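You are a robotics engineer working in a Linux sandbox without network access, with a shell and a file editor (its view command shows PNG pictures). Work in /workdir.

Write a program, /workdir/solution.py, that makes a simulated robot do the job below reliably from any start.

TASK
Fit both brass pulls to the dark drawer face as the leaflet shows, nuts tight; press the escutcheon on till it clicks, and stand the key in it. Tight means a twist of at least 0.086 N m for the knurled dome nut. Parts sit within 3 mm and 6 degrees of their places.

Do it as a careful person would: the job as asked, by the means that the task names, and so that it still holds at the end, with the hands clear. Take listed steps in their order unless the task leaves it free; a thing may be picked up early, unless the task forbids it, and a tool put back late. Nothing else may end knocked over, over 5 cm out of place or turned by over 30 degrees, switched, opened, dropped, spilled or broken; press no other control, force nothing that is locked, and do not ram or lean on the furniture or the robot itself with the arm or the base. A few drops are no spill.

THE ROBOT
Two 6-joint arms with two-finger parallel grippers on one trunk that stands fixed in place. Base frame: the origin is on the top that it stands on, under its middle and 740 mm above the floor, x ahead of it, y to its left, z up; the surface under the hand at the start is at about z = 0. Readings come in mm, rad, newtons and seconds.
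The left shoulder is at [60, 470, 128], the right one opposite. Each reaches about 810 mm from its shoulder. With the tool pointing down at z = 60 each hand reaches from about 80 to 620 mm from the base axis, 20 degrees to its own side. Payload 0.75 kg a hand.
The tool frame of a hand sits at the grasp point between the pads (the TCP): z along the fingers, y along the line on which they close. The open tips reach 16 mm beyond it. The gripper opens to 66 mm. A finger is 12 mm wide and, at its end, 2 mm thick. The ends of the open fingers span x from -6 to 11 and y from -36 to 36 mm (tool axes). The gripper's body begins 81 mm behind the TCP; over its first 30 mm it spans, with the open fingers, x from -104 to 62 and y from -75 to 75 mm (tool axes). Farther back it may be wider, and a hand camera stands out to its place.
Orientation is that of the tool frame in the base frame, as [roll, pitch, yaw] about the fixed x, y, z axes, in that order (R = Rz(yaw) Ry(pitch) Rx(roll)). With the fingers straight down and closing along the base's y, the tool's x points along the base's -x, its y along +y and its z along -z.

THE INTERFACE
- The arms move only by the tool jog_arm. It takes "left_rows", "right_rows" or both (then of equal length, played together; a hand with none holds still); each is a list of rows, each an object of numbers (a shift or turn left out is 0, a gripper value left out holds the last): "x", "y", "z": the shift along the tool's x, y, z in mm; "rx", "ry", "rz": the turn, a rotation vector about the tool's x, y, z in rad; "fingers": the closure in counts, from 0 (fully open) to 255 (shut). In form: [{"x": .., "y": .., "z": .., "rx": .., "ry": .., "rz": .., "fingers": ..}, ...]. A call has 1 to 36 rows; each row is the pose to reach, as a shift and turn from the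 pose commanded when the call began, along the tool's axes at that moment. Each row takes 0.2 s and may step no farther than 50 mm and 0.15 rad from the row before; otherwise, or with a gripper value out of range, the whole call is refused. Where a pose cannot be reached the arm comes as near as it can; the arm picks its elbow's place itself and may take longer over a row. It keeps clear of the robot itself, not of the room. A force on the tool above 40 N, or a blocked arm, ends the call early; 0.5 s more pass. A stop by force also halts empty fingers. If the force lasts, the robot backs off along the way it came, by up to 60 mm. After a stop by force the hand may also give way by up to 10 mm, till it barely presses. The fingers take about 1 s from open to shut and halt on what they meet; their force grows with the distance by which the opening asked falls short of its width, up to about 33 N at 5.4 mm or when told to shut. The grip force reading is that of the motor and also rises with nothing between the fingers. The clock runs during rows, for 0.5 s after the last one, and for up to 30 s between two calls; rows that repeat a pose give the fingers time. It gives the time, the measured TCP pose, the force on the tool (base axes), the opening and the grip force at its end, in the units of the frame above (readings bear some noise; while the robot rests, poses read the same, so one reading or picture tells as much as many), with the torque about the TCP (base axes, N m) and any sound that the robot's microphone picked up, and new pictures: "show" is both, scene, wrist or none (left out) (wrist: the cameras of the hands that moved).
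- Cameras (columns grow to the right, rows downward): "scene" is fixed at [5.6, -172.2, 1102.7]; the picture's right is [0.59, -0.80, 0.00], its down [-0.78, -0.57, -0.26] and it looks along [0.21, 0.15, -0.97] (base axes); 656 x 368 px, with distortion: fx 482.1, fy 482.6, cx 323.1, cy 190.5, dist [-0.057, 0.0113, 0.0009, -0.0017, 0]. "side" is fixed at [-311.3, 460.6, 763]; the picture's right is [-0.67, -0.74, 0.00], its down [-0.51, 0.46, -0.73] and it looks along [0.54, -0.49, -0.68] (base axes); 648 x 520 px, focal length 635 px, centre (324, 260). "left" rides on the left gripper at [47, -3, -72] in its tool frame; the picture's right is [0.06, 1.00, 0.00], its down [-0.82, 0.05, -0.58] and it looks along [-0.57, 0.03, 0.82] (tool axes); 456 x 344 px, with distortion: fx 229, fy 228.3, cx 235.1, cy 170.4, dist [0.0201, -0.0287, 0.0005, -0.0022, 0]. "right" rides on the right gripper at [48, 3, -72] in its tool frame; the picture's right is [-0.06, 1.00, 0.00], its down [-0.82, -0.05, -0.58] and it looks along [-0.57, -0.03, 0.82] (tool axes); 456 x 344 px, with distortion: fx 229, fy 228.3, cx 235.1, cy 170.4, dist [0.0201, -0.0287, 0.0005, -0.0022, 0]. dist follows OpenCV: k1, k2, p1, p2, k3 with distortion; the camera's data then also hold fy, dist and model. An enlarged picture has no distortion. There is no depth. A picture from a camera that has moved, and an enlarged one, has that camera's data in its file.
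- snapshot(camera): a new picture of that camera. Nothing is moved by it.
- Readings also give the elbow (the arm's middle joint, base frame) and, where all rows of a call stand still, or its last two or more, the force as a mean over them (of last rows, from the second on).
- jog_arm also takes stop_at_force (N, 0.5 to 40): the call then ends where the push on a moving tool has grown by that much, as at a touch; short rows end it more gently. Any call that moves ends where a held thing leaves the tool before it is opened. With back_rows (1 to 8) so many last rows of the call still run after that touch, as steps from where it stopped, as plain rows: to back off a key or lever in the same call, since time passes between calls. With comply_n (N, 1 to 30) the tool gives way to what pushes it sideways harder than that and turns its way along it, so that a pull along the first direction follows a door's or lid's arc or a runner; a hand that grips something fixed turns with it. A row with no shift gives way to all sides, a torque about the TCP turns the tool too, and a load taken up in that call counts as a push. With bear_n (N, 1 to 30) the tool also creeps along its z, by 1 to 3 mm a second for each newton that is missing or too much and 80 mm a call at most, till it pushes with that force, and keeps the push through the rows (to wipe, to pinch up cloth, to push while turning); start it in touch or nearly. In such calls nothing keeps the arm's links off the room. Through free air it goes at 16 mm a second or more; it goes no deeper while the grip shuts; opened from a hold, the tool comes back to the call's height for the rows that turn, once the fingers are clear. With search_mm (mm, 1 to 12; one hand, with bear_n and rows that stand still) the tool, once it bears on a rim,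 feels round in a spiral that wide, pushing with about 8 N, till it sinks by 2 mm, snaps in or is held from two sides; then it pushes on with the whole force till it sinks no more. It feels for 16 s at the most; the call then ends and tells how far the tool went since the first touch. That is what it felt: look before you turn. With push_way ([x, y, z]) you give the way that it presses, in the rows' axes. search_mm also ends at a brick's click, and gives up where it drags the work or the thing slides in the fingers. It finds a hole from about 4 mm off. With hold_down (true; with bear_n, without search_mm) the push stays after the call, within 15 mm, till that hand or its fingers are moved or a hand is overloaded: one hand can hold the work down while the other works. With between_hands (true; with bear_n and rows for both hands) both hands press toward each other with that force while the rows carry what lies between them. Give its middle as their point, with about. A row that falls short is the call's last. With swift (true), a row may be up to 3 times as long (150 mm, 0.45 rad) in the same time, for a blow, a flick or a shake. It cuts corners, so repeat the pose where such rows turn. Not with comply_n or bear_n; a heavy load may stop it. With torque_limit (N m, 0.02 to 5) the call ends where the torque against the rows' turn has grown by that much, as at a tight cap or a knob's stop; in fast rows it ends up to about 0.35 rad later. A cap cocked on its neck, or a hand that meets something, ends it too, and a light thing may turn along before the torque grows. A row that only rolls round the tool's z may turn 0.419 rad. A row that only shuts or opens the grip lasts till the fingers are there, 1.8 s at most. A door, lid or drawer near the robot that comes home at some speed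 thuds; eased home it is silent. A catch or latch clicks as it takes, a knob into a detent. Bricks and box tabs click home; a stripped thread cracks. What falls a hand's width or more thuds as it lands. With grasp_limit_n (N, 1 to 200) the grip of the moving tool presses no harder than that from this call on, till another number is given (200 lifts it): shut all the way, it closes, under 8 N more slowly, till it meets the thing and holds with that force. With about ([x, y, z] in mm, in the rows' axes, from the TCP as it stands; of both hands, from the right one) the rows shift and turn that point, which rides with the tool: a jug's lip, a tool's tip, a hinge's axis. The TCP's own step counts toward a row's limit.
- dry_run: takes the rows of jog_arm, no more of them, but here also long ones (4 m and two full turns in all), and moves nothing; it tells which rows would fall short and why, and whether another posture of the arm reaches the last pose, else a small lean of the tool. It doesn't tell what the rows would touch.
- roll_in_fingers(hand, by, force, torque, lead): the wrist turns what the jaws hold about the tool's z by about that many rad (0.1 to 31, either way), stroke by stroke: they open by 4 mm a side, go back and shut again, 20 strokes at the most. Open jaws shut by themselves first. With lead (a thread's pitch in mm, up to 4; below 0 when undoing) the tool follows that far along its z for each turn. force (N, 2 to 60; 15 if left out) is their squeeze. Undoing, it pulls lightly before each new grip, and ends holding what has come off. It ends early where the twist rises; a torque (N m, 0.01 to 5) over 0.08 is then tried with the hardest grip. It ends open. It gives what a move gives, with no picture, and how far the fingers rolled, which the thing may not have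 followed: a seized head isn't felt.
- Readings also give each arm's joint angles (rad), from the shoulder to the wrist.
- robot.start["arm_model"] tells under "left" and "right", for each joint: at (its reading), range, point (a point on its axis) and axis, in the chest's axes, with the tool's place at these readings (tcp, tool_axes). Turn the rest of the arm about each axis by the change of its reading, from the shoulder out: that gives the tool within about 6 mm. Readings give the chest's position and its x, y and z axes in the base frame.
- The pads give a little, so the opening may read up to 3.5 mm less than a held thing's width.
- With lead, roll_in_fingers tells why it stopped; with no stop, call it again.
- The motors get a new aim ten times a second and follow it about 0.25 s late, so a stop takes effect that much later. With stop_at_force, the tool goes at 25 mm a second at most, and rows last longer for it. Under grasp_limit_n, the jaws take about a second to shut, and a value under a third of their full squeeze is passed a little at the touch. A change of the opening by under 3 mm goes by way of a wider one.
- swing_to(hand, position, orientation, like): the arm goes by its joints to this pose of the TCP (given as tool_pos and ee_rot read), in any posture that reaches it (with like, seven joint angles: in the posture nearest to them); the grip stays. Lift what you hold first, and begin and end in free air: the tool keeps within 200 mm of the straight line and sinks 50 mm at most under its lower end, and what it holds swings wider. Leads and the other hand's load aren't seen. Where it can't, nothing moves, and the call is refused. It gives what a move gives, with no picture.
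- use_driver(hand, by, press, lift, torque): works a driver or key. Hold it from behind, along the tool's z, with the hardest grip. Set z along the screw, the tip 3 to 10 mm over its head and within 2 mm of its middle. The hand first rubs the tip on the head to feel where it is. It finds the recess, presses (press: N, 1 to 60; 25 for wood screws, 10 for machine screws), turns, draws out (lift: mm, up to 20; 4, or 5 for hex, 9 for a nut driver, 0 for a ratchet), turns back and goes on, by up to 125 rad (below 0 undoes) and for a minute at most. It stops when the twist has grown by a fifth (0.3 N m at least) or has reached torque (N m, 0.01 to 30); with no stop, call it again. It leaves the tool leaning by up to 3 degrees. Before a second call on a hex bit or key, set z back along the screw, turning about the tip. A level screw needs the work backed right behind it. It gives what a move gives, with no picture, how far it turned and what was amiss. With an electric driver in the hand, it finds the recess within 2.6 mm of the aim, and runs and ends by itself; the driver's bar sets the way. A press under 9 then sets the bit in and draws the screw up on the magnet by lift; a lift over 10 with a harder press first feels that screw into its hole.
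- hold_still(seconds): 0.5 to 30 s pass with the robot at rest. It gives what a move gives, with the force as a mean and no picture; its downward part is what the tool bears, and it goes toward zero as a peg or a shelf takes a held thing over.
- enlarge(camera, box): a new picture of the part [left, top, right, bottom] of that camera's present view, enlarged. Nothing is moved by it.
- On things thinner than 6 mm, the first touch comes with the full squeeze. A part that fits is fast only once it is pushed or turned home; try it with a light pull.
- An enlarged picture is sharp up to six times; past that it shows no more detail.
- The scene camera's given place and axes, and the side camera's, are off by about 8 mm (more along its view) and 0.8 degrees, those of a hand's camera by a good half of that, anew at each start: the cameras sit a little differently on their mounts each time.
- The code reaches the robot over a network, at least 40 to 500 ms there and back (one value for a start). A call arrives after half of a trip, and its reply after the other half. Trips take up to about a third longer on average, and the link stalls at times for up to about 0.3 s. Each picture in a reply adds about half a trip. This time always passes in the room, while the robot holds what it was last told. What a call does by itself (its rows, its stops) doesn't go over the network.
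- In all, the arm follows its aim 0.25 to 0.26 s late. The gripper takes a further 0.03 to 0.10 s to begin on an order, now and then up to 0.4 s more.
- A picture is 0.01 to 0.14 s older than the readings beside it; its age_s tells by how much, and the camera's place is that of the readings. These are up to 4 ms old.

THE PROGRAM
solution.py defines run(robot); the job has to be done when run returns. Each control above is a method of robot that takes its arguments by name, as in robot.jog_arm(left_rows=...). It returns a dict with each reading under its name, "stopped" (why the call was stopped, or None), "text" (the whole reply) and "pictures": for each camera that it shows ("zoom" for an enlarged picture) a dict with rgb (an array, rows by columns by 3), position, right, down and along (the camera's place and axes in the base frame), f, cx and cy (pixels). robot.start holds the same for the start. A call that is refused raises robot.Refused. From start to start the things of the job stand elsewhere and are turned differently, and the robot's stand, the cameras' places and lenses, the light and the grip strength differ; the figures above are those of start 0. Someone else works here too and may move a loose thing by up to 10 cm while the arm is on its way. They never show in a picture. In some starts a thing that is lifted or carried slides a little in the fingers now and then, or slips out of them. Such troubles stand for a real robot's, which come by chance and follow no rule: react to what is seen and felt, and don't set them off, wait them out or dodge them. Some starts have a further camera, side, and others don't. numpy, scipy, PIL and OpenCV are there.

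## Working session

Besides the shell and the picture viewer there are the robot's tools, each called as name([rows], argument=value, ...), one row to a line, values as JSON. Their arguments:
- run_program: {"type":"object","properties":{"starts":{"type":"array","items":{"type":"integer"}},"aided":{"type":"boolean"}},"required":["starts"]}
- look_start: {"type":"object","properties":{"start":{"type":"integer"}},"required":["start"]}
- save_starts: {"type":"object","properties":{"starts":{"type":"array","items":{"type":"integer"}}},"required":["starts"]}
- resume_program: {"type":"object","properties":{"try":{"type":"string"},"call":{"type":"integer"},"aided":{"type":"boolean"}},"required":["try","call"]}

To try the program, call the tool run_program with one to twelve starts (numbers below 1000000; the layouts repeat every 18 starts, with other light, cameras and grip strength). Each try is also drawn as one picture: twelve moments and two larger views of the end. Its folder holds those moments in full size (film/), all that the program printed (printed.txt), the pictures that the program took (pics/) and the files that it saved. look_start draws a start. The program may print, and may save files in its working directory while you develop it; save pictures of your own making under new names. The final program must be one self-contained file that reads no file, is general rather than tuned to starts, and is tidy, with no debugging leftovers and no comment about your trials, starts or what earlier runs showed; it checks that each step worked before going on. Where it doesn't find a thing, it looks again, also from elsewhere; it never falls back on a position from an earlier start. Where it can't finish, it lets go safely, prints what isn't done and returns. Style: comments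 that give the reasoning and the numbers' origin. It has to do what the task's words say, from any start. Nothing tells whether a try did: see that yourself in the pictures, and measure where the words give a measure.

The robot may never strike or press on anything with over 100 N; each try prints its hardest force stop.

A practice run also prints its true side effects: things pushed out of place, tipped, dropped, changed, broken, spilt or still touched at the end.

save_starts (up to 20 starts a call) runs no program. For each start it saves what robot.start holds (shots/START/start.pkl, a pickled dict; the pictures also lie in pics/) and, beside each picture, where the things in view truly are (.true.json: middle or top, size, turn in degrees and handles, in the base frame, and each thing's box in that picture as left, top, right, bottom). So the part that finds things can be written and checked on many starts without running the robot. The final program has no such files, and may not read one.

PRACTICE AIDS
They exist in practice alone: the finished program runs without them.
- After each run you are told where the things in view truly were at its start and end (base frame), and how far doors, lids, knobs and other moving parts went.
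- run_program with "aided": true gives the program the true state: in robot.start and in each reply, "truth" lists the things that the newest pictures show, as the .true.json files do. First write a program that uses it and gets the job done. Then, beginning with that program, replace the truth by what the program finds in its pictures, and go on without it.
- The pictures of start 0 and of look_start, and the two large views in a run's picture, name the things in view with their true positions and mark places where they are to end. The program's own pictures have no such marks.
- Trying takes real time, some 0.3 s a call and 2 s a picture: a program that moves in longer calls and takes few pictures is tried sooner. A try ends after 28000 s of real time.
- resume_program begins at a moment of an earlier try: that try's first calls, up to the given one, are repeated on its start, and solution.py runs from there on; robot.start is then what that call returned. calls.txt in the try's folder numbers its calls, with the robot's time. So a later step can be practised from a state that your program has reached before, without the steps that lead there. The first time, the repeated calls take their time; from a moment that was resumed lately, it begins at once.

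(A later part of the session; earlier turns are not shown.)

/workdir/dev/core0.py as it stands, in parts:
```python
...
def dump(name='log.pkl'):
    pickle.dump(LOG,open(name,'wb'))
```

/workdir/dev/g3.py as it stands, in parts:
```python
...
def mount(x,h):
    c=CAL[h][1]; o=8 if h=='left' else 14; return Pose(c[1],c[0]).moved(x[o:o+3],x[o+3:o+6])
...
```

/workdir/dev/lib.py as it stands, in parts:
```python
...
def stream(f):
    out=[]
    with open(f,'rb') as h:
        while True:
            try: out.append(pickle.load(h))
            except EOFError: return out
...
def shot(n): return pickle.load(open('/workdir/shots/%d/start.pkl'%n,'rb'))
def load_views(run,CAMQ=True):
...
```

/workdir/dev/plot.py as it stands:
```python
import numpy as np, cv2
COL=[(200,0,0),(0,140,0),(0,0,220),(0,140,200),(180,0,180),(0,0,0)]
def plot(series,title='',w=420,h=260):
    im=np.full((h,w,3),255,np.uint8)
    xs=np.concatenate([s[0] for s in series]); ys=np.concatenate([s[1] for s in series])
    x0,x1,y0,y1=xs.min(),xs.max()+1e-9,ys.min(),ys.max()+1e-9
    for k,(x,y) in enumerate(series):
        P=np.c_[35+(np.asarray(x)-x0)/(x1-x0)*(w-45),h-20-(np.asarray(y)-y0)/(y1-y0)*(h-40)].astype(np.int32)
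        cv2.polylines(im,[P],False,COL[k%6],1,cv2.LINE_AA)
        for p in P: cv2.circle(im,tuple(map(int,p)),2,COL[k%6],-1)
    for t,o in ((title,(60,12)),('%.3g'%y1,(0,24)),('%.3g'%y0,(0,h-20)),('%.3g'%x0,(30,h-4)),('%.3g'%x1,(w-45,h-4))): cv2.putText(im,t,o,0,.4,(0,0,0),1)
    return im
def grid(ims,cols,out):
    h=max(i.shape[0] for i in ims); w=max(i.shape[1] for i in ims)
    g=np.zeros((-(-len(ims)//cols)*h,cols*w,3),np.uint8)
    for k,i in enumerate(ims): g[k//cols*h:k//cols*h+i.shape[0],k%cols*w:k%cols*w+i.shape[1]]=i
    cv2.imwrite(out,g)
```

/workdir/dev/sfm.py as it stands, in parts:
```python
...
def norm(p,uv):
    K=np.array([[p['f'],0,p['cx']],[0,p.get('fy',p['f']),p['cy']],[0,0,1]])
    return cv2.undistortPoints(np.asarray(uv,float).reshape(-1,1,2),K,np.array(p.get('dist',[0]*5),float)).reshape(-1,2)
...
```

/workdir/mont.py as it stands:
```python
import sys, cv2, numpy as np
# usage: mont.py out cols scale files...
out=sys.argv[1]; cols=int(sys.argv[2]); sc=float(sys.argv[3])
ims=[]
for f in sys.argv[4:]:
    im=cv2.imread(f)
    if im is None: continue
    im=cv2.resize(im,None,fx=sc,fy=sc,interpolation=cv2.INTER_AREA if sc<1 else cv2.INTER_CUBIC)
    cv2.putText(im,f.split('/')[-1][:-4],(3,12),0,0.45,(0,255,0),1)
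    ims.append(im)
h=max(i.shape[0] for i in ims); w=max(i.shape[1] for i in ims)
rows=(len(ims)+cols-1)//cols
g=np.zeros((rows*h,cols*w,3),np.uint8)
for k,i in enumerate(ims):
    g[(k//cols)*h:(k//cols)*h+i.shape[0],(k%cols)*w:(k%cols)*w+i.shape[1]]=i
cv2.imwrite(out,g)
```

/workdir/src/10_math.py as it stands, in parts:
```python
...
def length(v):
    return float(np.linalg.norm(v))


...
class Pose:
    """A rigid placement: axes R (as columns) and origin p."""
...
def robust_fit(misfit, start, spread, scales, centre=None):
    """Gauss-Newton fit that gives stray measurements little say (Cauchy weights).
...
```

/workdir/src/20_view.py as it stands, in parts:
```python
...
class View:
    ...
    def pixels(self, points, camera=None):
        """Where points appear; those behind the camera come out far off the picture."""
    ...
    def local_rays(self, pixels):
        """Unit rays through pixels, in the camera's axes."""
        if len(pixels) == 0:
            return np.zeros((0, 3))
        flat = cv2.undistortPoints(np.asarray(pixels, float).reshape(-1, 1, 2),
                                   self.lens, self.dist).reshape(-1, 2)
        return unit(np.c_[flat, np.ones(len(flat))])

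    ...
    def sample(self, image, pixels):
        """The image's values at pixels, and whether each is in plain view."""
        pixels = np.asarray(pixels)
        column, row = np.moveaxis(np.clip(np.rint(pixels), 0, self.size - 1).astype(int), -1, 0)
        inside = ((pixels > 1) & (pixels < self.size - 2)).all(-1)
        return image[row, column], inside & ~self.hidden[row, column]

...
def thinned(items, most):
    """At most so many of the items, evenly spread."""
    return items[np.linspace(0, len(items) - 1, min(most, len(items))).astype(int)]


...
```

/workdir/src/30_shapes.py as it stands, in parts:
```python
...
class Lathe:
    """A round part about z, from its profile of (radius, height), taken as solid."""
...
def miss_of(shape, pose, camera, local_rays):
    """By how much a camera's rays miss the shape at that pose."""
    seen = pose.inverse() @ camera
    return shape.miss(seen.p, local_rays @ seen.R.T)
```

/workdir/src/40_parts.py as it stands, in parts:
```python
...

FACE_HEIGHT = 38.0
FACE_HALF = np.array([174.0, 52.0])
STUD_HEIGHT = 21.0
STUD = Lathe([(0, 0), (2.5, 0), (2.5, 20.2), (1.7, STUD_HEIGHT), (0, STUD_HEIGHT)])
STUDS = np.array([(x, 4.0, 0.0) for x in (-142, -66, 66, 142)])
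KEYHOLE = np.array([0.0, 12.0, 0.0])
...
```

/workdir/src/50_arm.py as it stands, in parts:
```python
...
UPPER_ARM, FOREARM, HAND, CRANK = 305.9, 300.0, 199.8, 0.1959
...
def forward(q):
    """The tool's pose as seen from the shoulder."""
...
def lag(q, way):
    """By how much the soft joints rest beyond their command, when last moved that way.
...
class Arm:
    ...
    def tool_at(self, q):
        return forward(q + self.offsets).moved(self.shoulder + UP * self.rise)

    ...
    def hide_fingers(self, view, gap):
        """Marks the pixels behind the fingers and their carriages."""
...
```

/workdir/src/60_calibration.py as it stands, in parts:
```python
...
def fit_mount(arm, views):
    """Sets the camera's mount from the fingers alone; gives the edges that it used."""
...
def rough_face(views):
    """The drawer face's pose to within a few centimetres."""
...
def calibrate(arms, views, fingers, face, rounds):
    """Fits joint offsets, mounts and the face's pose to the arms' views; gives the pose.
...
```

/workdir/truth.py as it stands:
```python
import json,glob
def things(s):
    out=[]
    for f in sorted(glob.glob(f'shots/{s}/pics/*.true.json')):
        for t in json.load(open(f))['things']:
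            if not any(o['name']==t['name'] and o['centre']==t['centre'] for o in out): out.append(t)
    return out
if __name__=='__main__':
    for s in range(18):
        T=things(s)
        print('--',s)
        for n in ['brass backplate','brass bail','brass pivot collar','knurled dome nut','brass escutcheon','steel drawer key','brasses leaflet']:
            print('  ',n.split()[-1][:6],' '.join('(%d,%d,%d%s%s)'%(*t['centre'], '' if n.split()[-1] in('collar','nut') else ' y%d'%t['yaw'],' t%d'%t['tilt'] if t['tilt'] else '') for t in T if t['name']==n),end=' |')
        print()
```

View /workdir/v/a.png

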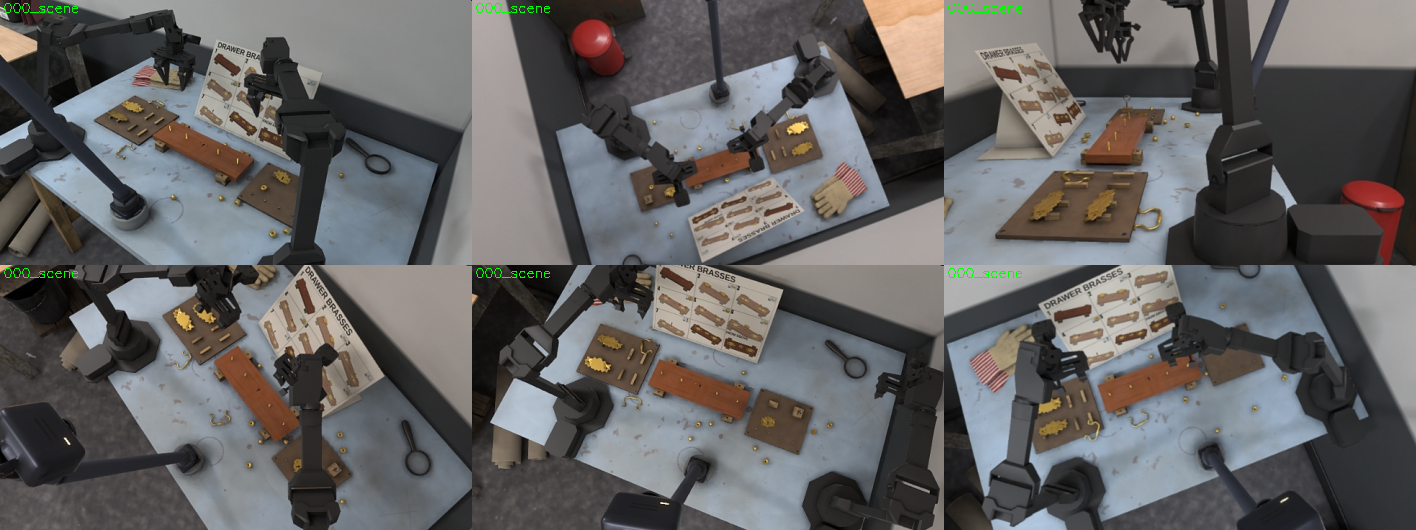

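```bash
cd /workdir && cat dev/x1.py; ls runs/008_start7/pics | grep -v json | tr '\n' ' '; python truth.py
```

```text
SURVEY=[(-5,190,260,16),(75,180,260,16),(100,310,240,12),(60,320,240,12),(15,330,240,12),(8,460,210,10),(40,470,210,10),(70,450,210,10)]
def polar(a,hd,r,z,t):
    P=turn(UP*-a.side*np.radians(hd)); return Pose(P@turn(Y_AXIS*np.radians(t))@DOWN,a.shoulder*[1,1,0]+P@[r,0,z])
def sight(arm,P,dist,yaw,tilt,off=0.26):
    R=turn(UP*yaw)@turn(Y_AXIS*tilt)@DOWN
    return Pose(R,P-R@(arm.mount.p+dist*np.array([-np.sin(off),0,np.cos(off)])))
def run(robot):
    robot=REC[0]=Rec(robot)
    arms=[Arm(robot,n) for n in('left','right')]; views={a:[] for a in arms}; fingers={}
    for a in arms: a.anchor(); a.move(polar(a,*SURVEY[0]))
    for a in arms:
        for s in SURVEY:
            a.move(polar(a,*s)); views[a].append(a.look()); keep('view',arm=a.name,q=a.q,what='survey')
        a.move(polar(a,*SURVEY[0]))
        fingers[a]=fit_mount(a,views[a])
    face=rough_face(views[arms[0]]+views[arms[1]]); log(face.p,face.yaw)
    face,err=calibrate(arms,views,fingers,face,[None]); log(face.p,face.yaw,err,[a.offsets*57.3 for a in arms])
    for a in arms:
        a.move(polar(a,50,330,240,12))
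        P=face((-a.side*104,0,10))
        rng=np.random.default_rng(1)
        for yaw,tilt,dist in [(0,.25,200),(0,-.3,170),(.8,0,200),(1.57,.25,260),(1.57,-.25,170),(2.4,0,200),(1.57,0,170),(0,0,170),(-.8,.1,260),(-1.57,.2,190),(-1.57,-.25,240),(0,.1,280)]:
            p=sight(a,P,dist,-a.side*yaw,tilt)
            if not a.reaches(p): log('skip',a.name,yaw,tilt,dist); continue
            a.move(p); views[a].append(a.look()); keep('view',arm=a.name,q=a.q,what='face')
            a.look(P,130); keep('view',arm=a.name,q=a.q,what='zoom')
        a.move(polar(a,50,330,240,12),polar(a,*SURVEY[0]))
    face,err=calibrate(arms,views,fingers,face,[None,6,4,3,2]); log(face.p,face.yaw,err,[a.offsets*57.3 for a in arms])
000_left.png 000_right.png 000_scene.png 000_side.png 008_left.png 010_left.png 013_left.png 015_left.png 018_left.png 020_left.png 023_left.png 025_left.png 029_right.png 032_right.png 034_right.png 037_right.png 039_right.png 042_right.png 044_right.png 047_right.png 052_left.png 053_zoom.png 056_left.png 057_zoom.png 059_left.png 060_zoom.png 063_left.png 064_zoom.png 066_left.png 067_zoom.png 070_left.png 071_zoom.png 073_left.png 074_zoom.png 077_left.png 078_zoom.png 083_right.png 084_zoom.png 087_right.png 088_zoom.png 091_right.png 092_zoom.png 094_right.png 095_zoom.png 098_right.png 099_zoom.png 101_right.png 102_zoom.png 105_right.png 106_zoom.png 108_right.png 109_zoom.png 112_right.png 113_zoom.png 115_right.png 116_zoom.png 118_right.png 119_zoom.png 122_right.png 123_zoom.png -- 0
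   backpl (264,273,22 y-91) (344,230,22 y-106) |   bail (182,193,3 y118 t3) (193,348,3 y79 t3) |   collar (232,-111,6) (338,-319,15) (433,-373,6) (321,-469,15) |   nut (379,-87,7) (181,-108,7) (119,-166,7) (197,-527,7) |   escutc (289,-384,10 y-112) |   key (363,-456,41 y-90 t4) |   leafle (553,-115,133 y-87) |
-- 1
   backpl (277,423,22 y-89) (371,423,22 y-94) |   bail (369,302,11 y160 t9) (183,288,3 y-179 t3) |   collar (408,133,6) (138,42,6) (72,-275,6) (434,-300,6) |   nut (207,132,7) (336,-221,16) (242,160,7) (277,-242,16) |   escutc (356,-161,20 y-96) |   key (363,-256,41 y-90 t4) |   leafle (569,110,133 y-93) |
-- 2
   backpl (233,416,22 y-80) (307,435,22 y-90) |   bail (125,94,3 y9 t3) (347,310,12 y52 t3) |   collar (419,-211,6) (335,-129,6) (75,-294,6) (130,-46,6) |   nut (126,-175,7) (248,-196,16) (335,-389,7 t90) (193,45,7) |   escutc (311,-214,20 y-87) |   key (313,-306,41 y-90 t4) |   leafle (473,32,133 y-86) |
-- 3
   backpl (285,384,21 y-94 t21) (357,385,22 y-90) |   bail (172,221,3 y-171 t3) (437,331,9 y83 t16) |   collar (293,-256,15) (176,-355,6) (209,-219,8 t90) (204,-381,8 t90) |   nut (491,-426,7) (396,-41,7) (117,-53,7) (195,-170,7) |   escutc (364,-283,19 y-83 t22) |   key (363,-356,41 y-90 t4) |   leafle (556,-53,133 y-91) |
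-- 4
   backpl (272,385,22 y-90) (347,365,22 y-83) |   bail (353,222,18 y126 t26) (176,335,3 y-17 t3) |   collar (141,-58,6) (178,-342,6) (91,-92,6) (184,-260,6) |   nut (384,77,7) (475,-216,7) (294,-351,16) (110,-271,7) |   escutc (311,-265,10 y-94) |   key (363,-356,41 y-90 t4) |   leafle (535,40,133 y-97) |
-- 5
   backpl (222,371,22 y-99) (326,370,19 y-84 t17) |   bail (147,175,3 y-165 t3) (330,234,17 y-78 t18) |   collar (213,-253,15) (195,-476,6) (236,-357,15) (341,-97,6) |   nut (334,-53,7) (192,-20,7) (348,-190,7) (147,-196,7) |   escutc (311,-252,20 y-80) |   key (313,-356,41 y-90 t4) |   leafle (496,-2,133 y-96) |
-- 6
   backpl (275,436,22 y-95) (357,435,22 y-90) |   bail (361,308,22 y23 t5) (188,298,3 y-104 t3) |   collar (163,-267,6) (479,-243,6) (208,-98,6) (435,-323,6) |   nut (258,-216,16) (122,-146,7) (195,-210,7) (208,-171,7 t90) |   escutc (309,-231,10 y-71) |   key (363,-306,41 y-90 t4) |   leafle (504,27,133 y-91) |
-- 7
   backpl (272,285,22 y-90) (369,271,21 y-85 t22) |   bail (168,32,3 y64 t3) (190,286,7 y-6 t9) |   collar (391,-99,6) (213,-170,6) (294,-368,15) (315,-428,15) |   nut (37,-330,7) (195,-277,7) (541,-407,7) (475,-457,7) |   escutc (362,-350,20 y-95) |   key (363,-456,41 y-90 t4) |   leafle (563,-97,133 y-83) |
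-- 8
   backpl (273,373,22 y-87) (381,368,19 y-85 t15) |   bail (161,65,3 y67 t3) (178,193,3 y-169 t3) |   collar (290,-372,15) (308,-189,6) (193,-414,6) (497,-290,6) |   nut (240,-70,7) (375,-68,7) (174,-335,7) (163,-198,7) |   escutc (291,-301,10 y-117) |   key (363,-356,41 y-90 t4) |   leafle (535,-9,133 y-86) |
-- 9
   backpl (222,435,22 y-90) (303,421,22 y-103) |   bail (200,268,15 y131 t25) (107,293,3 y91 t3) |   collar (184,129,6) (378,-330,6) (31,-273,6) (239,-426,6) |   nut (134,-174,7) (60,-122,7) (347,-12,7) (176,-158,16) |   escutc (243,-249,10 y-92) |   key (313,-306,41 y-90 t4) |   leafle (494,44,133 y-85) |
-- 10
   backpl (269,370,22 y-91) (354,371,22 y-83) |   bail (179,64,3 y169 t3) (182,300,3 y129 t3) |   collar (401,-268,15) (232,-3,6) (431,-185,6) (72,-205,6) |   nut (124,-292,7) (132,-19,7) (381,-32,7) (354,-463,7) |   escutc (296,-280,10 y-125) |   key (363,-356,41 y-90 t4) |   leafle (579,60,133 y-91) |
-- 11
   backpl (275,420,22 y-94) (366,417,22 y-82) |   bail (193,65,3 y-32 t3) (343,247,9 y7 t16) |   collar (235,-3,6) (407,-441,6) (96,-16,6) (322,-416,6) |   nut (414,-10,7) (476,-322,7) (120,-355,7) (193,-101,7) |   escutc (283,-220,10 y-56) |   key (363,-306,41 y-90 t4) |   leafle (581,56,133 y-84) |
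-- 12
   backpl (287,468,21 y-92 t20) (367,467,22 y-95) |   bail (210,180,3 y-80 t3) (227,344,15 y-36 t16) |   collar (213,7,6) (98,-208,6) (162,-350,6) (497,-252,6) |   nut (409,63,7) (277,-98,7) (75,-58,7) (399,21,7) |   escutc (358,-208,10 y-92) |   key (363,-256,41 y-90 t4) |   leafle (557,113,133 y-84) |
-- 13
   backpl (286,371,21 y-92 t21) (379,371,19 y-89 t16) |   bail (370,244,12 y131 t3) (198,389,3 y-90 t3) |   collar (427,-16,6) (432,-64,6) (212,-221,8 t90) (137,-180,6) |   nut (189,-280,7) (274,-380,16) (101,-334,7) (228,-37,7) |   escutc (304,-319,10 y-82) |   key (363,-356,41 y-90 t4) |   leafle (583,-89,133 y-85) |
-- 14
   backpl (272,385,22 y-90) (357,385,22 y-90) |   bail (369,232,12 y60 t3) (186,353,6 y-151 t8) |   collar (459,-231,6) (383,-15,6) (386,-61,6) (246,-425,6) |   nut (184,-289,7) (171,-107,7) (460,-420,7) (313,-322,16) |   escutc (302,-267,10 y-95) |   key (363,-356,41 y-90 t4) |   leafle (562,27,133 y-93) |
-- 15
   backpl (272,435,22 y-90) (349,412,22 y-81) |   bail (166,53,3 y-26 t3) (183,306,3 y20 t3) |   collar (241,-24,6) (457,-231,6) (431,-277,6) (150,-130,6) |   nut (391,126,7) (322,-399,7) (296,-140,7 t90) (228,-92,7) |   escutc (279,-231,14 y-120 t13) |   key (363,-306,41 y-90 t4) |   leafle (549,42,133 y-100) |
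-- 16
   backpl (222,485,22 y-90) (321,482,21 y-97 t21) |   bail (353,346,16 y-155 t9) (137,310,3 y100 t3) |   collar (313,-377,6) (148,58,6) (271,-331,6 t180) (112,-205,6) |   nut (93,64,7) (167,16,7) (143,-158,7) (389,-27,7) |   escutc (247,-168,10 y-75) |   key (313,-256,41 y-90 t4) |   leafle (532,151,133 y-89) |
-- 17
   backpl (222,335,22 y-90) (321,324,21 y-80 t20) |   bail (317,170,17 y-62 t19) (138,53,3 y-44 t3) |   collar (257,-332,15) (206,-309,15) (389,-316,6) (361,-156,6) |   nut (365,-230,7) (210,-356,16) (138,-90,7) (132,-193,7) |   escutc (312,-318,20 y-78) |   key (313,-406,41 y-90 t4) |   leafle (510,-20,133 y-92) |
```

```bash
cd /workdir && python mont.py v/a.png 4 0.8 runs/008_start7/pics/{008,010,013,015,018,020,023,025}_left.png runs/008_start7/pics/{029,032,034,037,039,042,044,047}_right.png
```

```text
(no output)
```

View /workdir/v/a.png

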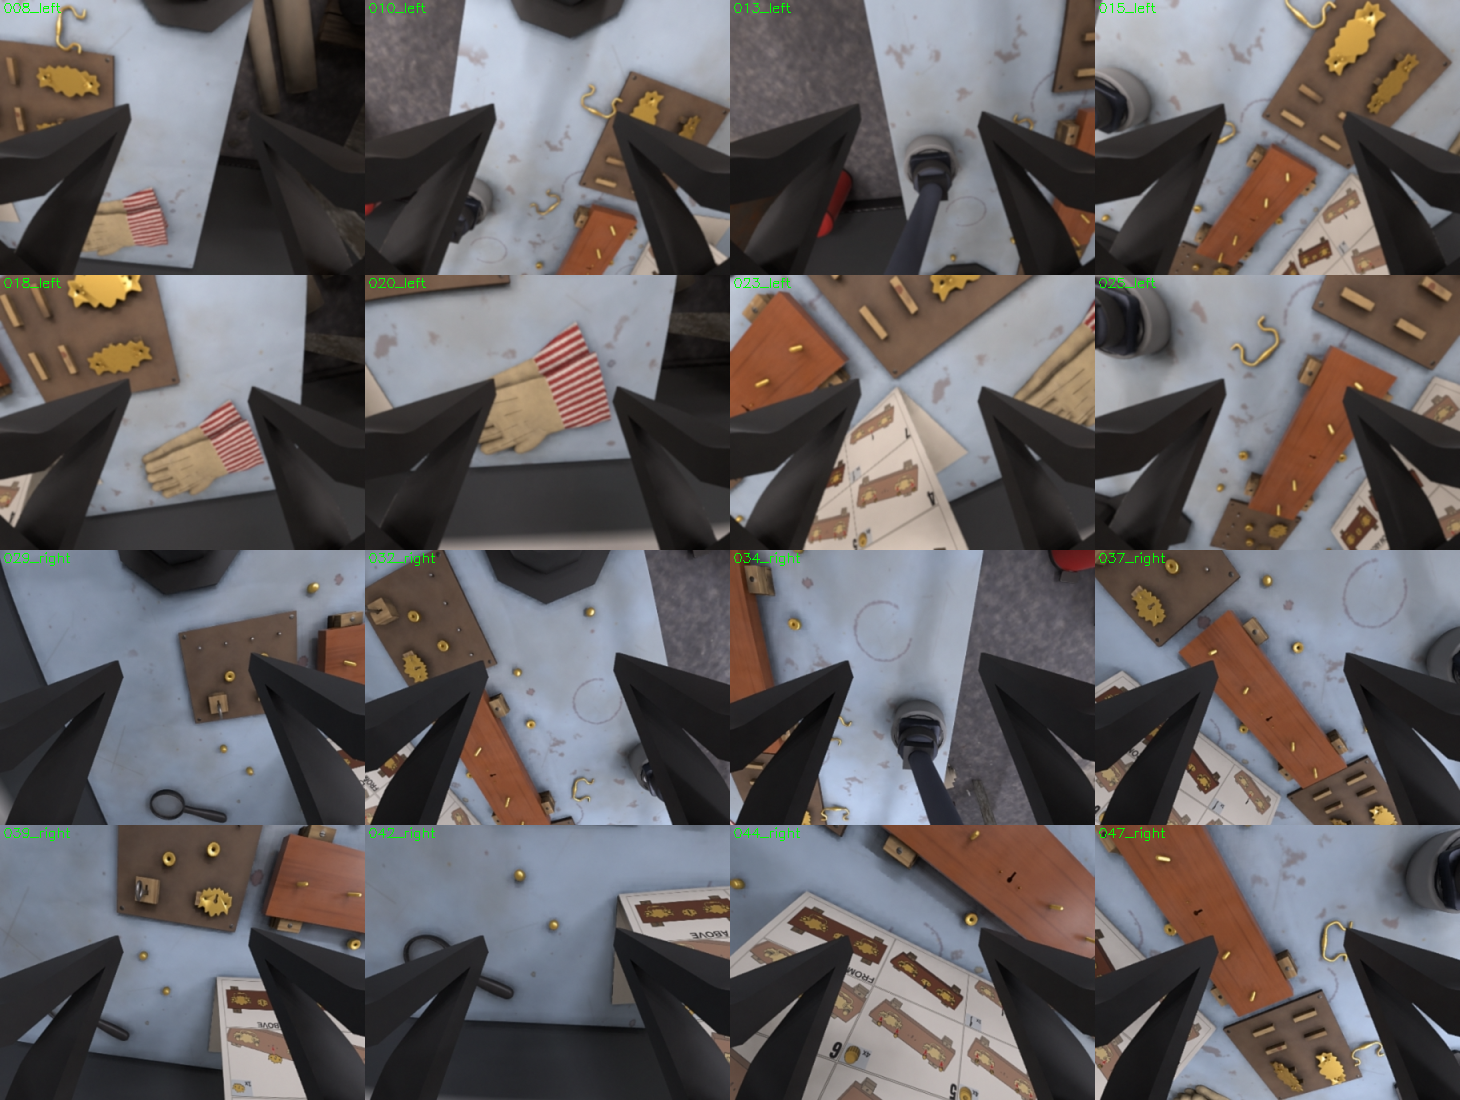

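```bash
cd /workdir && cat > dev/t10.py <<'E'
from lib import *
np.set_printoptions(precision=1,suppress=True,linewidth=200,formatter={'float':lambda x:'%6.1f'%x})
for run,lo,hi in (('011_start0',6,15),('009_start0',23,32),('009_start10',36,45)):
    D=[d for d in stream('runs/%s/data.pkl'%run) if d['tag']=='follow']; prev=None
    print(run)
    for d in D:
        if lo<=d['n']<=hi and prev is not None:
            print(d['n'],'want',1000*(d['path'][-1]-d['q0'])[:5],'err',1000*(d['q']-d['path'][-1])[:5],'q-aim',1000*(d['q']-d['aim'])[:5],'daim',1000*(d['aim']-prev['aim'])[:5])
        prev=d
E
python dev/t10.py
```

```text
011_start0
6 want [   3.3    1.5   34.7   -8.5  -62.7] err [  -2.4   -0.2    2.2   -1.2   -2.4] q-aim [  -2.4   14.7    6.2   -1.2   -0.4] daim [2162.9  755.4 -1239.9  -73.2 1148.2]
7 want [   2.4   15.8   45.5    1.2  -60.9] err [  -0.7   11.6  -13.1   -3.1    9.6] q-aim [  -4.7   12.6   -8.0   -3.1   10.5] daim [   4.0   29.4   46.6    0.0  -62.1]
8 want [   1.9   -9.6   28.6    0.0  -31.9] err [  -0.5    7.5   -2.9   -0.6   -1.5] q-aim [  -4.8   36.2   -1.8   -0.6    3.3] daim [   1.6  -25.7   19.4   -3.1  -26.3]
9 want [   0.7   -8.2    4.2    0.0    0.0] err [  -0.9    1.5    0.4    0.5   -1.4] q-aim [  -5.5   34.0    0.0    0.5   -0.4] daim [   0.5   -4.5    2.7   -0.6    2.3]
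10 want [   0.7   -2.2    0.9    0.0    0.0] err [  -1.0    3.0   -2.3    0.9    2.4] q-aim [  -6.0   36.2   -2.5    0.9    3.5] daim [   0.2   -1.5    1.1    0.5   -1.4]
11 want [   0.6    0.0    0.0    0.0    0.0] err [   0.7    0.7   -1.6    0.9    0.4] q-aim [  -4.8   20.6    6.8    0.9    1.4] daim [   0.1   16.3  -10.8    0.9    2.4]
12 want [  -1.1   -2.3    1.4    0.0    0.0] err [  -1.2   -1.1    2.5   -1.4    3.4] q-aim [   2.8   33.6    1.2   -1.4    4.5] daim [  -9.9  -16.4    9.5    0.9    0.4]
13 want [   1.8    2.9   -5.6    0.0    0.0] err [   0.8   -1.5    5.2   -0.9   -2.9] q-aim [  -4.4    3.6   23.2   -0.9   -1.8] daim [   9.7   31.4  -22.4   -1.4    3.4]
14 want [  -0.4    0.1   -2.7    0.0    0.0] err [  -0.6    0.1   -1.0    0.1    3.4] q-aim [   2.8   19.4   19.6    0.1    4.5] daim [  -8.2  -15.6   -0.1   -0.9   -2.9]
15 want [   0.6    1.6   -2.0    0.0    0.0] err [  -0.1    1.2   -1.1   -1.3   -2.4] q-aim [  -4.9    5.5   19.0   -1.3   -1.3] daim [   8.1   16.7   -2.5    0.1    3.4]
009_start0
23 want [  -0.2   -8.1  104.9    4.0 -114.7] err [  -0.1    5.4   -0.3    5.4   -2.8] q-aim [  -1.3   43.2   -1.8    1.7    1.0] daim [   5.6  -25.8  108.1    3.5 -112.9]
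24 want [  -2.0   -5.2   18.3    0.0  -20.1] err [   1.4    3.1   -4.7   -0.6    5.6] q-aim [   6.2   43.5   -6.3   -0.1    8.0] daim [  -8.1   -2.5   18.1    1.2  -21.5]
25 want [  -1.2    0.0    0.0    0.0    0.0] err [   0.9   -0.2    6.6   -1.9  -10.0] q-aim [   6.4   25.3   10.3   -1.4   -8.7] daim [  -0.5   18.1  -10.0   -0.6    6.6]
26 want [   0.0   -5.2    2.4    0.0    0.0] err [  -1.0   -3.3   10.5   -0.9   -6.1] q-aim [  -1.5   38.7    6.6   -0.5   -4.8] daim [   7.0  -22.0   16.6   -1.9  -10.0]
27 want [   1.2    0.0   -4.6    0.0    0.0] err [   3.6    0.1    1.0   -0.7   -1.8] q-aim [  -3.5   24.7   12.2   -0.2   -0.5] daim [   6.7   14.1   -9.3   -0.9   -6.1]
28 want [  -3.3    5.6  -11.2    0.0   12.3] err [  -1.3    4.1    3.1    1.0   -1.9] q-aim [   4.7   13.0   14.9    1.5   -4.4] daim [ -12.8   21.4  -10.7   -0.7   14.3]
29 want [   0.9   -5.1   -1.3    0.0    0.0] err [   3.8    1.8   -2.1    1.0    0.5] q-aim [  -1.5   42.1   11.2    1.5    1.4] daim [  10.9  -32.5    0.3    1.0   -5.3]
30 want [  -4.1   -1.5    1.6    0.0    0.0] err [   1.7   -0.7    0.3   -1.8   -1.0] q-aim [   7.1   40.5    0.3   -1.3   -0.2] daim [ -11.0   -0.6   12.8    1.0    0.5]
31 want [  -1.0    0.0    0.0    0.0    0.0] err [   0.7   -1.5    5.4   -2.0   -7.3] q-aim [   6.9   24.4   11.6   -1.5   -6.5] daim [  -0.2   14.6   -5.9   -1.8   -1.0]
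32 want [   0.0   15.9    0.0    0.0    0.0] err [  -0.8    5.7   -2.0    0.6    1.9] q-aim [   0.8   16.7    4.2    1.1    2.8] daim [   5.3   29.3    5.4   -2.0   -7.3]
009_start10
36 want [   5.0   22.0   19.4   -5.9  -39.7] err [  -2.9   -5.4   16.1    2.7  -14.7] q-aim [  -9.6    2.8   17.4    4.4   -9.1] daim [  17.7   41.1   54.8   -6.8  -60.1]
37 want [   1.8   10.7   -7.2    0.0    0.0] err [   3.2    4.5   -4.3   -3.8    3.4] q-aim [  -4.9   10.0   19.1   -3.3   -0.5] daim [   0.4    8.0  -13.1    3.9   -5.2]
38 want [  -1.8   -2.6    0.0    0.0    0.0] err [  -3.2    5.3   -8.4    0.9    8.4] q-aim [   2.9   38.8    5.0    1.4    4.5] daim [ -12.8  -26.1    5.8   -3.8    3.4]
39 want [   2.9  -11.2   20.0    0.0  -19.2] err [  -2.9    0.9   -0.2    1.0   -3.4] q-aim [  -9.5   37.0    5.1    1.5   -1.8] daim [  12.3   -8.5   19.6    0.9  -16.3]
40 want [   2.6   -2.7    3.5    0.0    0.0] err [   0.7    0.8   -2.3    0.3    8.8] q-aim [  -7.3   37.3    3.0    0.8    4.0] daim [   1.1   -2.3    3.4    1.0    2.9]
41 want [  -0.8    4.0   -6.4    0.0    0.0] err [   1.3   -1.9    1.0   -2.7    2.0] q-aim [   5.9    5.9   22.2   -2.2   -2.8] daim [ -12.7   33.5  -24.7    0.3    8.8]
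42 want [   0.0    3.0   -2.9    0.0    0.0] err [   0.1    1.3   -1.5   -0.9   -0.2] q-aim [  -1.1    8.2   20.2   -0.4   -5.0] daim [   7.1    2.0   -2.4   -2.7    2.0]
43 want [   0.0   -1.4    1.8    0.0    0.0] err [   0.2    0.9   -2.0   -0.6    8.3] q-aim [  -1.0   37.8    2.1   -0.1    3.6] daim [   0.1  -30.2   17.9   -0.9   -0.2]
44 want [  -0.0   -4.7    9.0    0.0  -15.5] err [  -0.3   -1.1   -0.8    0.6    1.0] q-aim [  -1.5   36.3    2.3    1.1    0.9] daim [   0.1   -4.3    8.0   -0.6  -11.8]
45 want [   0.0   12.0    0.0    0.0    0.0] err [  -0.2   -0.7   -1.1    2.0    1.1] q-aim [  -1.4    6.8   10.7    2.5   -3.4] daim [  -0.3   40.8   -9.6    0.6    5.4]
```

```bash
cd /workdir && cat > dev/t10.py <<'E'
from lib import *
np.set_printoptions(precision=1,suppress=True,linewidth=200,formatter={'float':lambda x:'%6.1f'%x})
rows=[]
for run in sorted(glob.glob('runs/00[89]_start*'))+['runs/011_start0']:
    for d in stream(run+'/data.pkl'):
        if d['tag']=='follow' and d['kw'].get('free',True):
            P=np.r_[[d['q0']],d['path']]; way=np.sign(P[-1]-P[-2]); big=np.abs(P[-1]-P[-2])>.003
            rows.append((run[-6:].strip('_start')+d['arm'][0],d['q'],way,big,d['q']-d['aim'],len(P)>2,d['kw'].get('rest',1)))
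def feats(q):
    return np.array([np.sin(q[1]+CRANK),np.sin(q[1]+q[2]),forward(q).R[:2,2]@(np.cos(q[0]),np.sin(q[0]))])
for j in range(6):
  for long in (True,False):
    S=[r for r in rows if r[3][j] and r[5]==long]; y=np.array([r[4][j] for r in S])*1000; w=np.array([r[2][j] for r in S]); F=np.array([feats(r[1]) for r in S])
    A=np.c_[np.ones(len(y)),-w]
    if j==1: A=np.c_[F,-w,-w*(F@[1,.55,.15])]
    if j==2: A=np.c_[F[:,1:],-w,-w*F[:,1]]
    if len(y)<8: continue
    c=np.linalg.lstsq(A,y,rcond=None)[0]; e=y-A@c; old=y-np.array([lag(r[1],r[2])[j] for r in S])*1000
    print(j,'long' if long else 'short',len(y),c,'rms %.1f old %.1f'%(e.std(),np.sqrt((old**2).mean())))
    if j<3 and long:
        print('    ',' '.join('%s:%.0f/%.0f'%(k,*[np.mean([e[i] for i,r in enumerate(S) if r[0]==k and w[i]==s] or [0]) for s in(-1,1)]) for k in sorted(set(r[0] for r in S))))
E
python dev/t10.py
```

```text
0 long 144 [   0.2    4.5] rms 2.8 old 2.8
     0l:-1/1 0r:-1/1 10l:-0/-2 10r:0/-2 16l:-0/-1 16r:1/4 7l:1/-0 7r:0/1
0 short 10 [  -1.3    5.2] rms 2.3 old 3.0
1 long 210 [  15.0   10.9    2.6    2.5    8.8] rms 3.5 old 5.7
     0l:3/1 0r:-1/-1 10l:-0/0 10r:0/0 16l:0/0 16r:-2/3 7l:-3/-3 7r:-1/0
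1 short 75 [  20.0    8.8   -9.3    1.7   10.2] rms 4.1 old 8.6
2 long 217 [  10.9    3.1   17.1   -8.7] rms 6.2 old 6.5
     0l:1/-1 0r:1/-1 10l:-0/0 10r:-0/2 16l:-1/-1 16r:-7/-1 7l:4/7 7r:-2/-1
2 short 91 [   7.8   -8.1   -0.9   10.5] rms 5.7 old 7.4
3 long 92 [  -0.3    2.4] rms 3.1 old 3.2
4 long 214 [  -0.3    2.0] rms 4.6 old 4.6
4 short 50 [   2.1    4.1] rms 4.7 old 6.0
5 long 163 [   0.3    5.9] rms 3.2 old 3.7
```

```bash
cd /workdir
sed -i 's/^FACE_HEIGHT = 38.0/FACE_HEIGHT = 36.0/; s/for x in (-142, -66, 66, 142)/for x in (-143, -67, 67, 143)/' src/40_parts.py
cat > dev/t11.py <<'E'
from lib import *
import time
def cal(run):
    arms,V=load_views(run); S={a:[v for v in V[a] if v.what=='survey'] for a in arms}
    fingers={a:fit_mount(a,S[a]) for a in arms}
    for a in arms:
        for v in V[a]: v.camera=a.tool_at(v.joints)@a.mount; a.hide_fingers(v,66)
    face=rough_face(S[arms[0]]+S[arms[1]]); face,e=calibrate(arms,S,fingers,face,[None])
    W={a:[v for v in V[a] if v.what!='zoom'] for a in arms}
    for a in arms:
        for v in V[a]: v.camera=a.tool_at(v.joints)@a.mount
    face,e=calibrate(arms,W,fingers,face,[None,6,4,3,2])
    for a in arms:
        for v in V[a]: v.camera=a.tool_at(v.joints)@a.mount
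    return arms,V,face,e
if __name__=='__main__':
  for s in (0,7,10):
    arms,V,face,e=cal('008_start%d'%s); pickle.dump(([(a.offsets,a.rise,a.mount.R,a.mount.p) for a in arms],face.R,face.p),open('v/cal%d.pkl'%s,'wb'))
    print(s,face.p,face.yaw*57.3,e,arms[0].rise)
    PIN=Lathe([(0,0),(1.5,0),(1.5,4),(.8,5.5),(0,5.5)])
    for a in arms:
        for shape,at in [(STUD,x) for x in STUDS]+[(PIN,KEYHOLE+(x,0,0)) for x in(-16,16)]:
            x=np.zeros(3); n=0
            for w in (3,1.5,.8):
                S=[]
                for v in V[a]:
                    if v.what=='survey' or length(v.camera.p-face(at))>290: continue
                    r=v.local_rays(v.brass_edges); r=r[np.abs(miss_of(shape,Pose(p=face(at+x)),v.camera,r))<w]
                    if len(r)>6: S.append((v,thinned(r,60)))
                if len(S)<3: break
                x,m=robust_fit(lambda x:np.concatenate([miss_of(shape,Pose(p=face(at+x)),v.camera,r) for v,r in S]),x,[3,3,3],[w/2,w/4,w/8])
            else: print('  ',a.name,at,len(S),x,'mean %.2f mad %.2f'%(np.median(m),np.median(abs(m))))
E
time python dev/t11.py
```

```text
0 [ 315.85 -102.47   36.  ] -90.39317204334279 0.2344388475533571 -1.3220220069322466
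   left [-143.    4.    0.] 16 [ 0.98 -0.34 -0.1 ] mean -0.14 mad 0.16
   left [-67.   4.   0.] 16 [ 0.74 -0.19  0.01] mean -0.16 mad 0.19
   left [-16.  12.   0.] 3 [ 0.2   1.42 -0.2 ] mean -0.00 mad 0.22
   right [67.  4.  0.] 22 [-0.46  0.02 -0.47] mean -0.08 mad 0.20
   right [143.   4.   0.] 22 [-0.71 -0.07  0.11] mean -0.12 mad 0.18
7 [ 314.41 -104.26   36.  ] -90.74226763448269 0.1675334774247732 -0.38279559737068763
   left [-143.    4.    0.] 16 [ 0.51  0.04 -0.55] mean -0.10 mad 0.18
   left [-67.   4.   0.] 16 [ 0.36 -0.07  0.24] mean -0.14 mad 0.19
   right [67.  4.  0.] 22 [-0.49  0.02 -0.62] mean -0.08 mad 0.15
   right [143.   4.   0.] 23 [-0.72 -0.   -0.43] mean -0.15 mad 0.18
10 [314.16   1.95  36.  ] -89.64372040365878 0.17954634349036847 0.13358443371287954
   left [-143.    4.    0.] 22 [ 0.87 -0.05 -0.16] mean -0.10 mad 0.13
   left [-67.   4.   0.] 22 [ 0.71  0.05 -0.37] mean -0.15 mad 0.18
   right [67.  4.  0.] 23 [-0.5   0.01 -0.56] mean -0.05 mad 0.13
   right [143.   4.   0.] 23 [-0.7  -0.11 -0.13] mean -0.17 mad 0.20
real	0m39.264s
user	0m44.146s
sys	0m1.081s
```

```bash
cd /workdir && for fh in "175.0, 52.5" "175.0, 52.0"; do sed -i "s/^FACE_HALF = .*/FACE_HALF = np.array([$fh])/" src/40_parts.py; echo $fh; python dev/t11.py; done
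```

```text
175.0, 52.5
0 [ 317.32 -102.17   36.  ] -90.49995370369851 0.25701829163459033 0.8654577365897997
   left [-143.    4.    0.] 16 [ 0.46 -0.39  0.87] mean -0.13 mad 0.17
   left [-67.   4.   0.] 16 [ 0.7  -0.19  0.52] mean -0.14 mad 0.16
   left [-16.  12.   0.] 3 [-0.58  0.03 -0.76] mean -0.33 mad 0.51
   right [67.  4.  0.] 22 [-0.31  0.01  0.28] mean -0.07 mad 0.19
   right [143.   4.   0.] 22 [-0.22 -0.08  0.81] mean -0.12 mad 0.19
7 [ 315.21 -103.88   36.  ] -90.76739535078563 0.2192185577979101 2.0775454964299356
   left [-143.    4.    0.] 16 [ 0.15 -0.02  0.62] mean -0.10 mad 0.16
   left [-67.   4.   0.] 16 [ 0.22 -0.06  0.98] mean -0.14 mad 0.19
   right [67.  4.  0.] 21 [-0.36  0.06  0.02] mean -0.09 mad 0.15
   right [143.   4.   0.] 21 [-0.18 -0.02  0.3 ] mean -0.14 mad 0.19
10 [315.11   1.64  36.  ] -89.60563780711705 0.22384237682576139 2.7439083228141836
   left [-143.    4.    0.] 22 [ 0.29 -0.06  0.51] mean -0.08 mad 0.13
   left [-67.   4.   0.] 22 [0.53 0.05 0.33] mean -0.13 mad 0.16
   right [67.  4.  0.] 21 [-0.32  0.06  0.23] mean -0.05 mad 0.17
   right [143.   4.   0.] 22 [-0.28 -0.15  0.62] mean -0.16 mad 0.22
175.0, 52.0
0 [ 317.49 -102.14   36.  ] -90.59837150316436 0.2233036055662756 -1.1004263013357896
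   left [-143.    4.    0.] 16 [ 0.39 -0.41  0.24] mean -0.14 mad 0.18
   left [-67.   4.   0.] 16 [ 0.25 -0.27  0.17] mean -0.16 mad 0.20
   left [-16.  12.   0.] 3 [-0.12  1.37 -0.27] mean 0.01 mad 0.28
   right [67.  4.  0.] 22 [ 0.05 -0.06 -0.24] mean -0.07 mad 0.17
   right [143.   4.   0.] 22 [-0.11 -0.11  0.34] mean -0.13 mad 0.18
7 [ 315.17 -103.97   36.  ] -90.79322968788794 0.16575616908743354 -0.42378377923888233
   left [-143.    4.    0.] 16 [ 0.03 -0.03 -0.1 ] mean -0.11 mad 0.17
   left [-67.   4.   0.] 16 [-0.25 -0.12  0.57] mean -0.14 mad 0.19
   right [67.  4.  0.] 21 [ 0.08 -0.06 -0.45] mean -0.08 mad 0.13
   right [143.   4.   0.] 23 [-0.14 -0.05 -0.27] mean -0.14 mad 0.18
10 [314.8    2.08  36.  ] -89.56728266596177 0.16219376806834593 0.1671604990072993
   left [-143.    4.    0.] 22 [ 0.16 -0.05 -0.07] mean -0.09 mad 0.12
   left [-67.   4.   0.] 22 [-0.01  0.06 -0.12] mean -0.15 mad 0.19
   right [67.  4.  0.] 23 [-0.01 -0.07 -0.3 ] mean -0.04 mad 0.13
   right [143.   4.   0.] 24 [-0.18 -0.17  0.15] mean -0.18 mad 0.20
```

```bash
cd /workdir && sed -i "s/STUD = Lathe(\[(0, 0), (2.5, 0), (2.5, 20.2), (1.7,/STUD = Lathe([(0, 0), (2.4, 0), (2.4, 20.2), (1.7,/" src/40_parts.py && cat >> dev/lib.py <<'E'
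def calibrated(s):
    arms,V=load_views('008_start%d'%s); A,R,p=pickle.load(open('/workdir/v/cal%d.pkl'%s,'rb'))
    for a,(o,r,mR,mp) in zip(arms,A):
        a.offsets,a.rise,a.mount=o,r,Pose(mR,mp)
        for v in V[a]: v.camera=a.tool_at(v.joints)@a.mount; a.hide_fingers(v,66)
    return arms,V,Pose(R,p)
E
cat > dev/t12.py <<'E'
from lib import *
ims=[]
for s in (0,7,10):
    arms,V,face=calibrated(s); S=[v for a in arms for v in V[a] if v.what=='survey']
    X,Y=np.mgrid[-100:800:3.,-720:720:3.]; P=np.stack([X,Y,0*X],-1); best=np.full(X.shape,1e9); im=np.zeros(X.shape+(3,),np.uint8); bare=np.zeros(X.shape,bool); seen=bare.copy()
    for v in S:
        px=v.pixels(P); c,ok=v.sample(v.rgb,px); d=np.linalg.norm((P-v.camera.p)[...,:2],axis=-1); u=ok&(d<best); im[u]=c[u][:,::-1]; best[u]=d[u]
        r,g,b=cv2.split(cv2.GaussianBlur(v.rgb,(0,0),.8)); blue=(b-r>.07*(b+15))&(b>70); bare|=v.sample(blue,px)[0]&ok; seen|=ok
    m=np.zeros_like(im); m[seen]=(0,0,160); m[bare]=(200,200,200)
    ims+=[im[::-1,::-1].copy(),m[::-1,::-1].copy()]
grid(ims,2,'v/a.png')
for s in list(range(0,18,2)):
    st=shot(s); p=st['pictures']['left']['rgb'].reshape(-1,3).astype(float); k=(p[:,2]-p[:,0])/(p[:,2]+15); u=(k>.03)&(p[:,2]>70); print(s,u.mean().round(2),np.median(p[u],0),np.percentile(k[u],[10,50,90]))
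E
python dev/t12.py
```

```text
0 0.18 [119. 134. 147.] [0.13 0.18 0.2 ]
2 0.2 [138. 151. 165.] [0.11 0.16 0.19]
4 0.3 [156. 167. 179.] [0.08 0.13 0.15]
6 0.11 [134. 144. 152.] [0.06 0.11 0.13]
8 0.13 [124. 132. 140.] [0.07 0.12 0.14]
10 0.16 [145. 165. 184.] [0.14 0.2  0.22]
12 0.25 [124. 142. 155.] [0.05 0.2  0.22]
14 0.13 [121. 131. 141.] [0.1  0.13 0.15]
16 0.25 [130. 140. 151.] [0.08 0.13 0.15]
```

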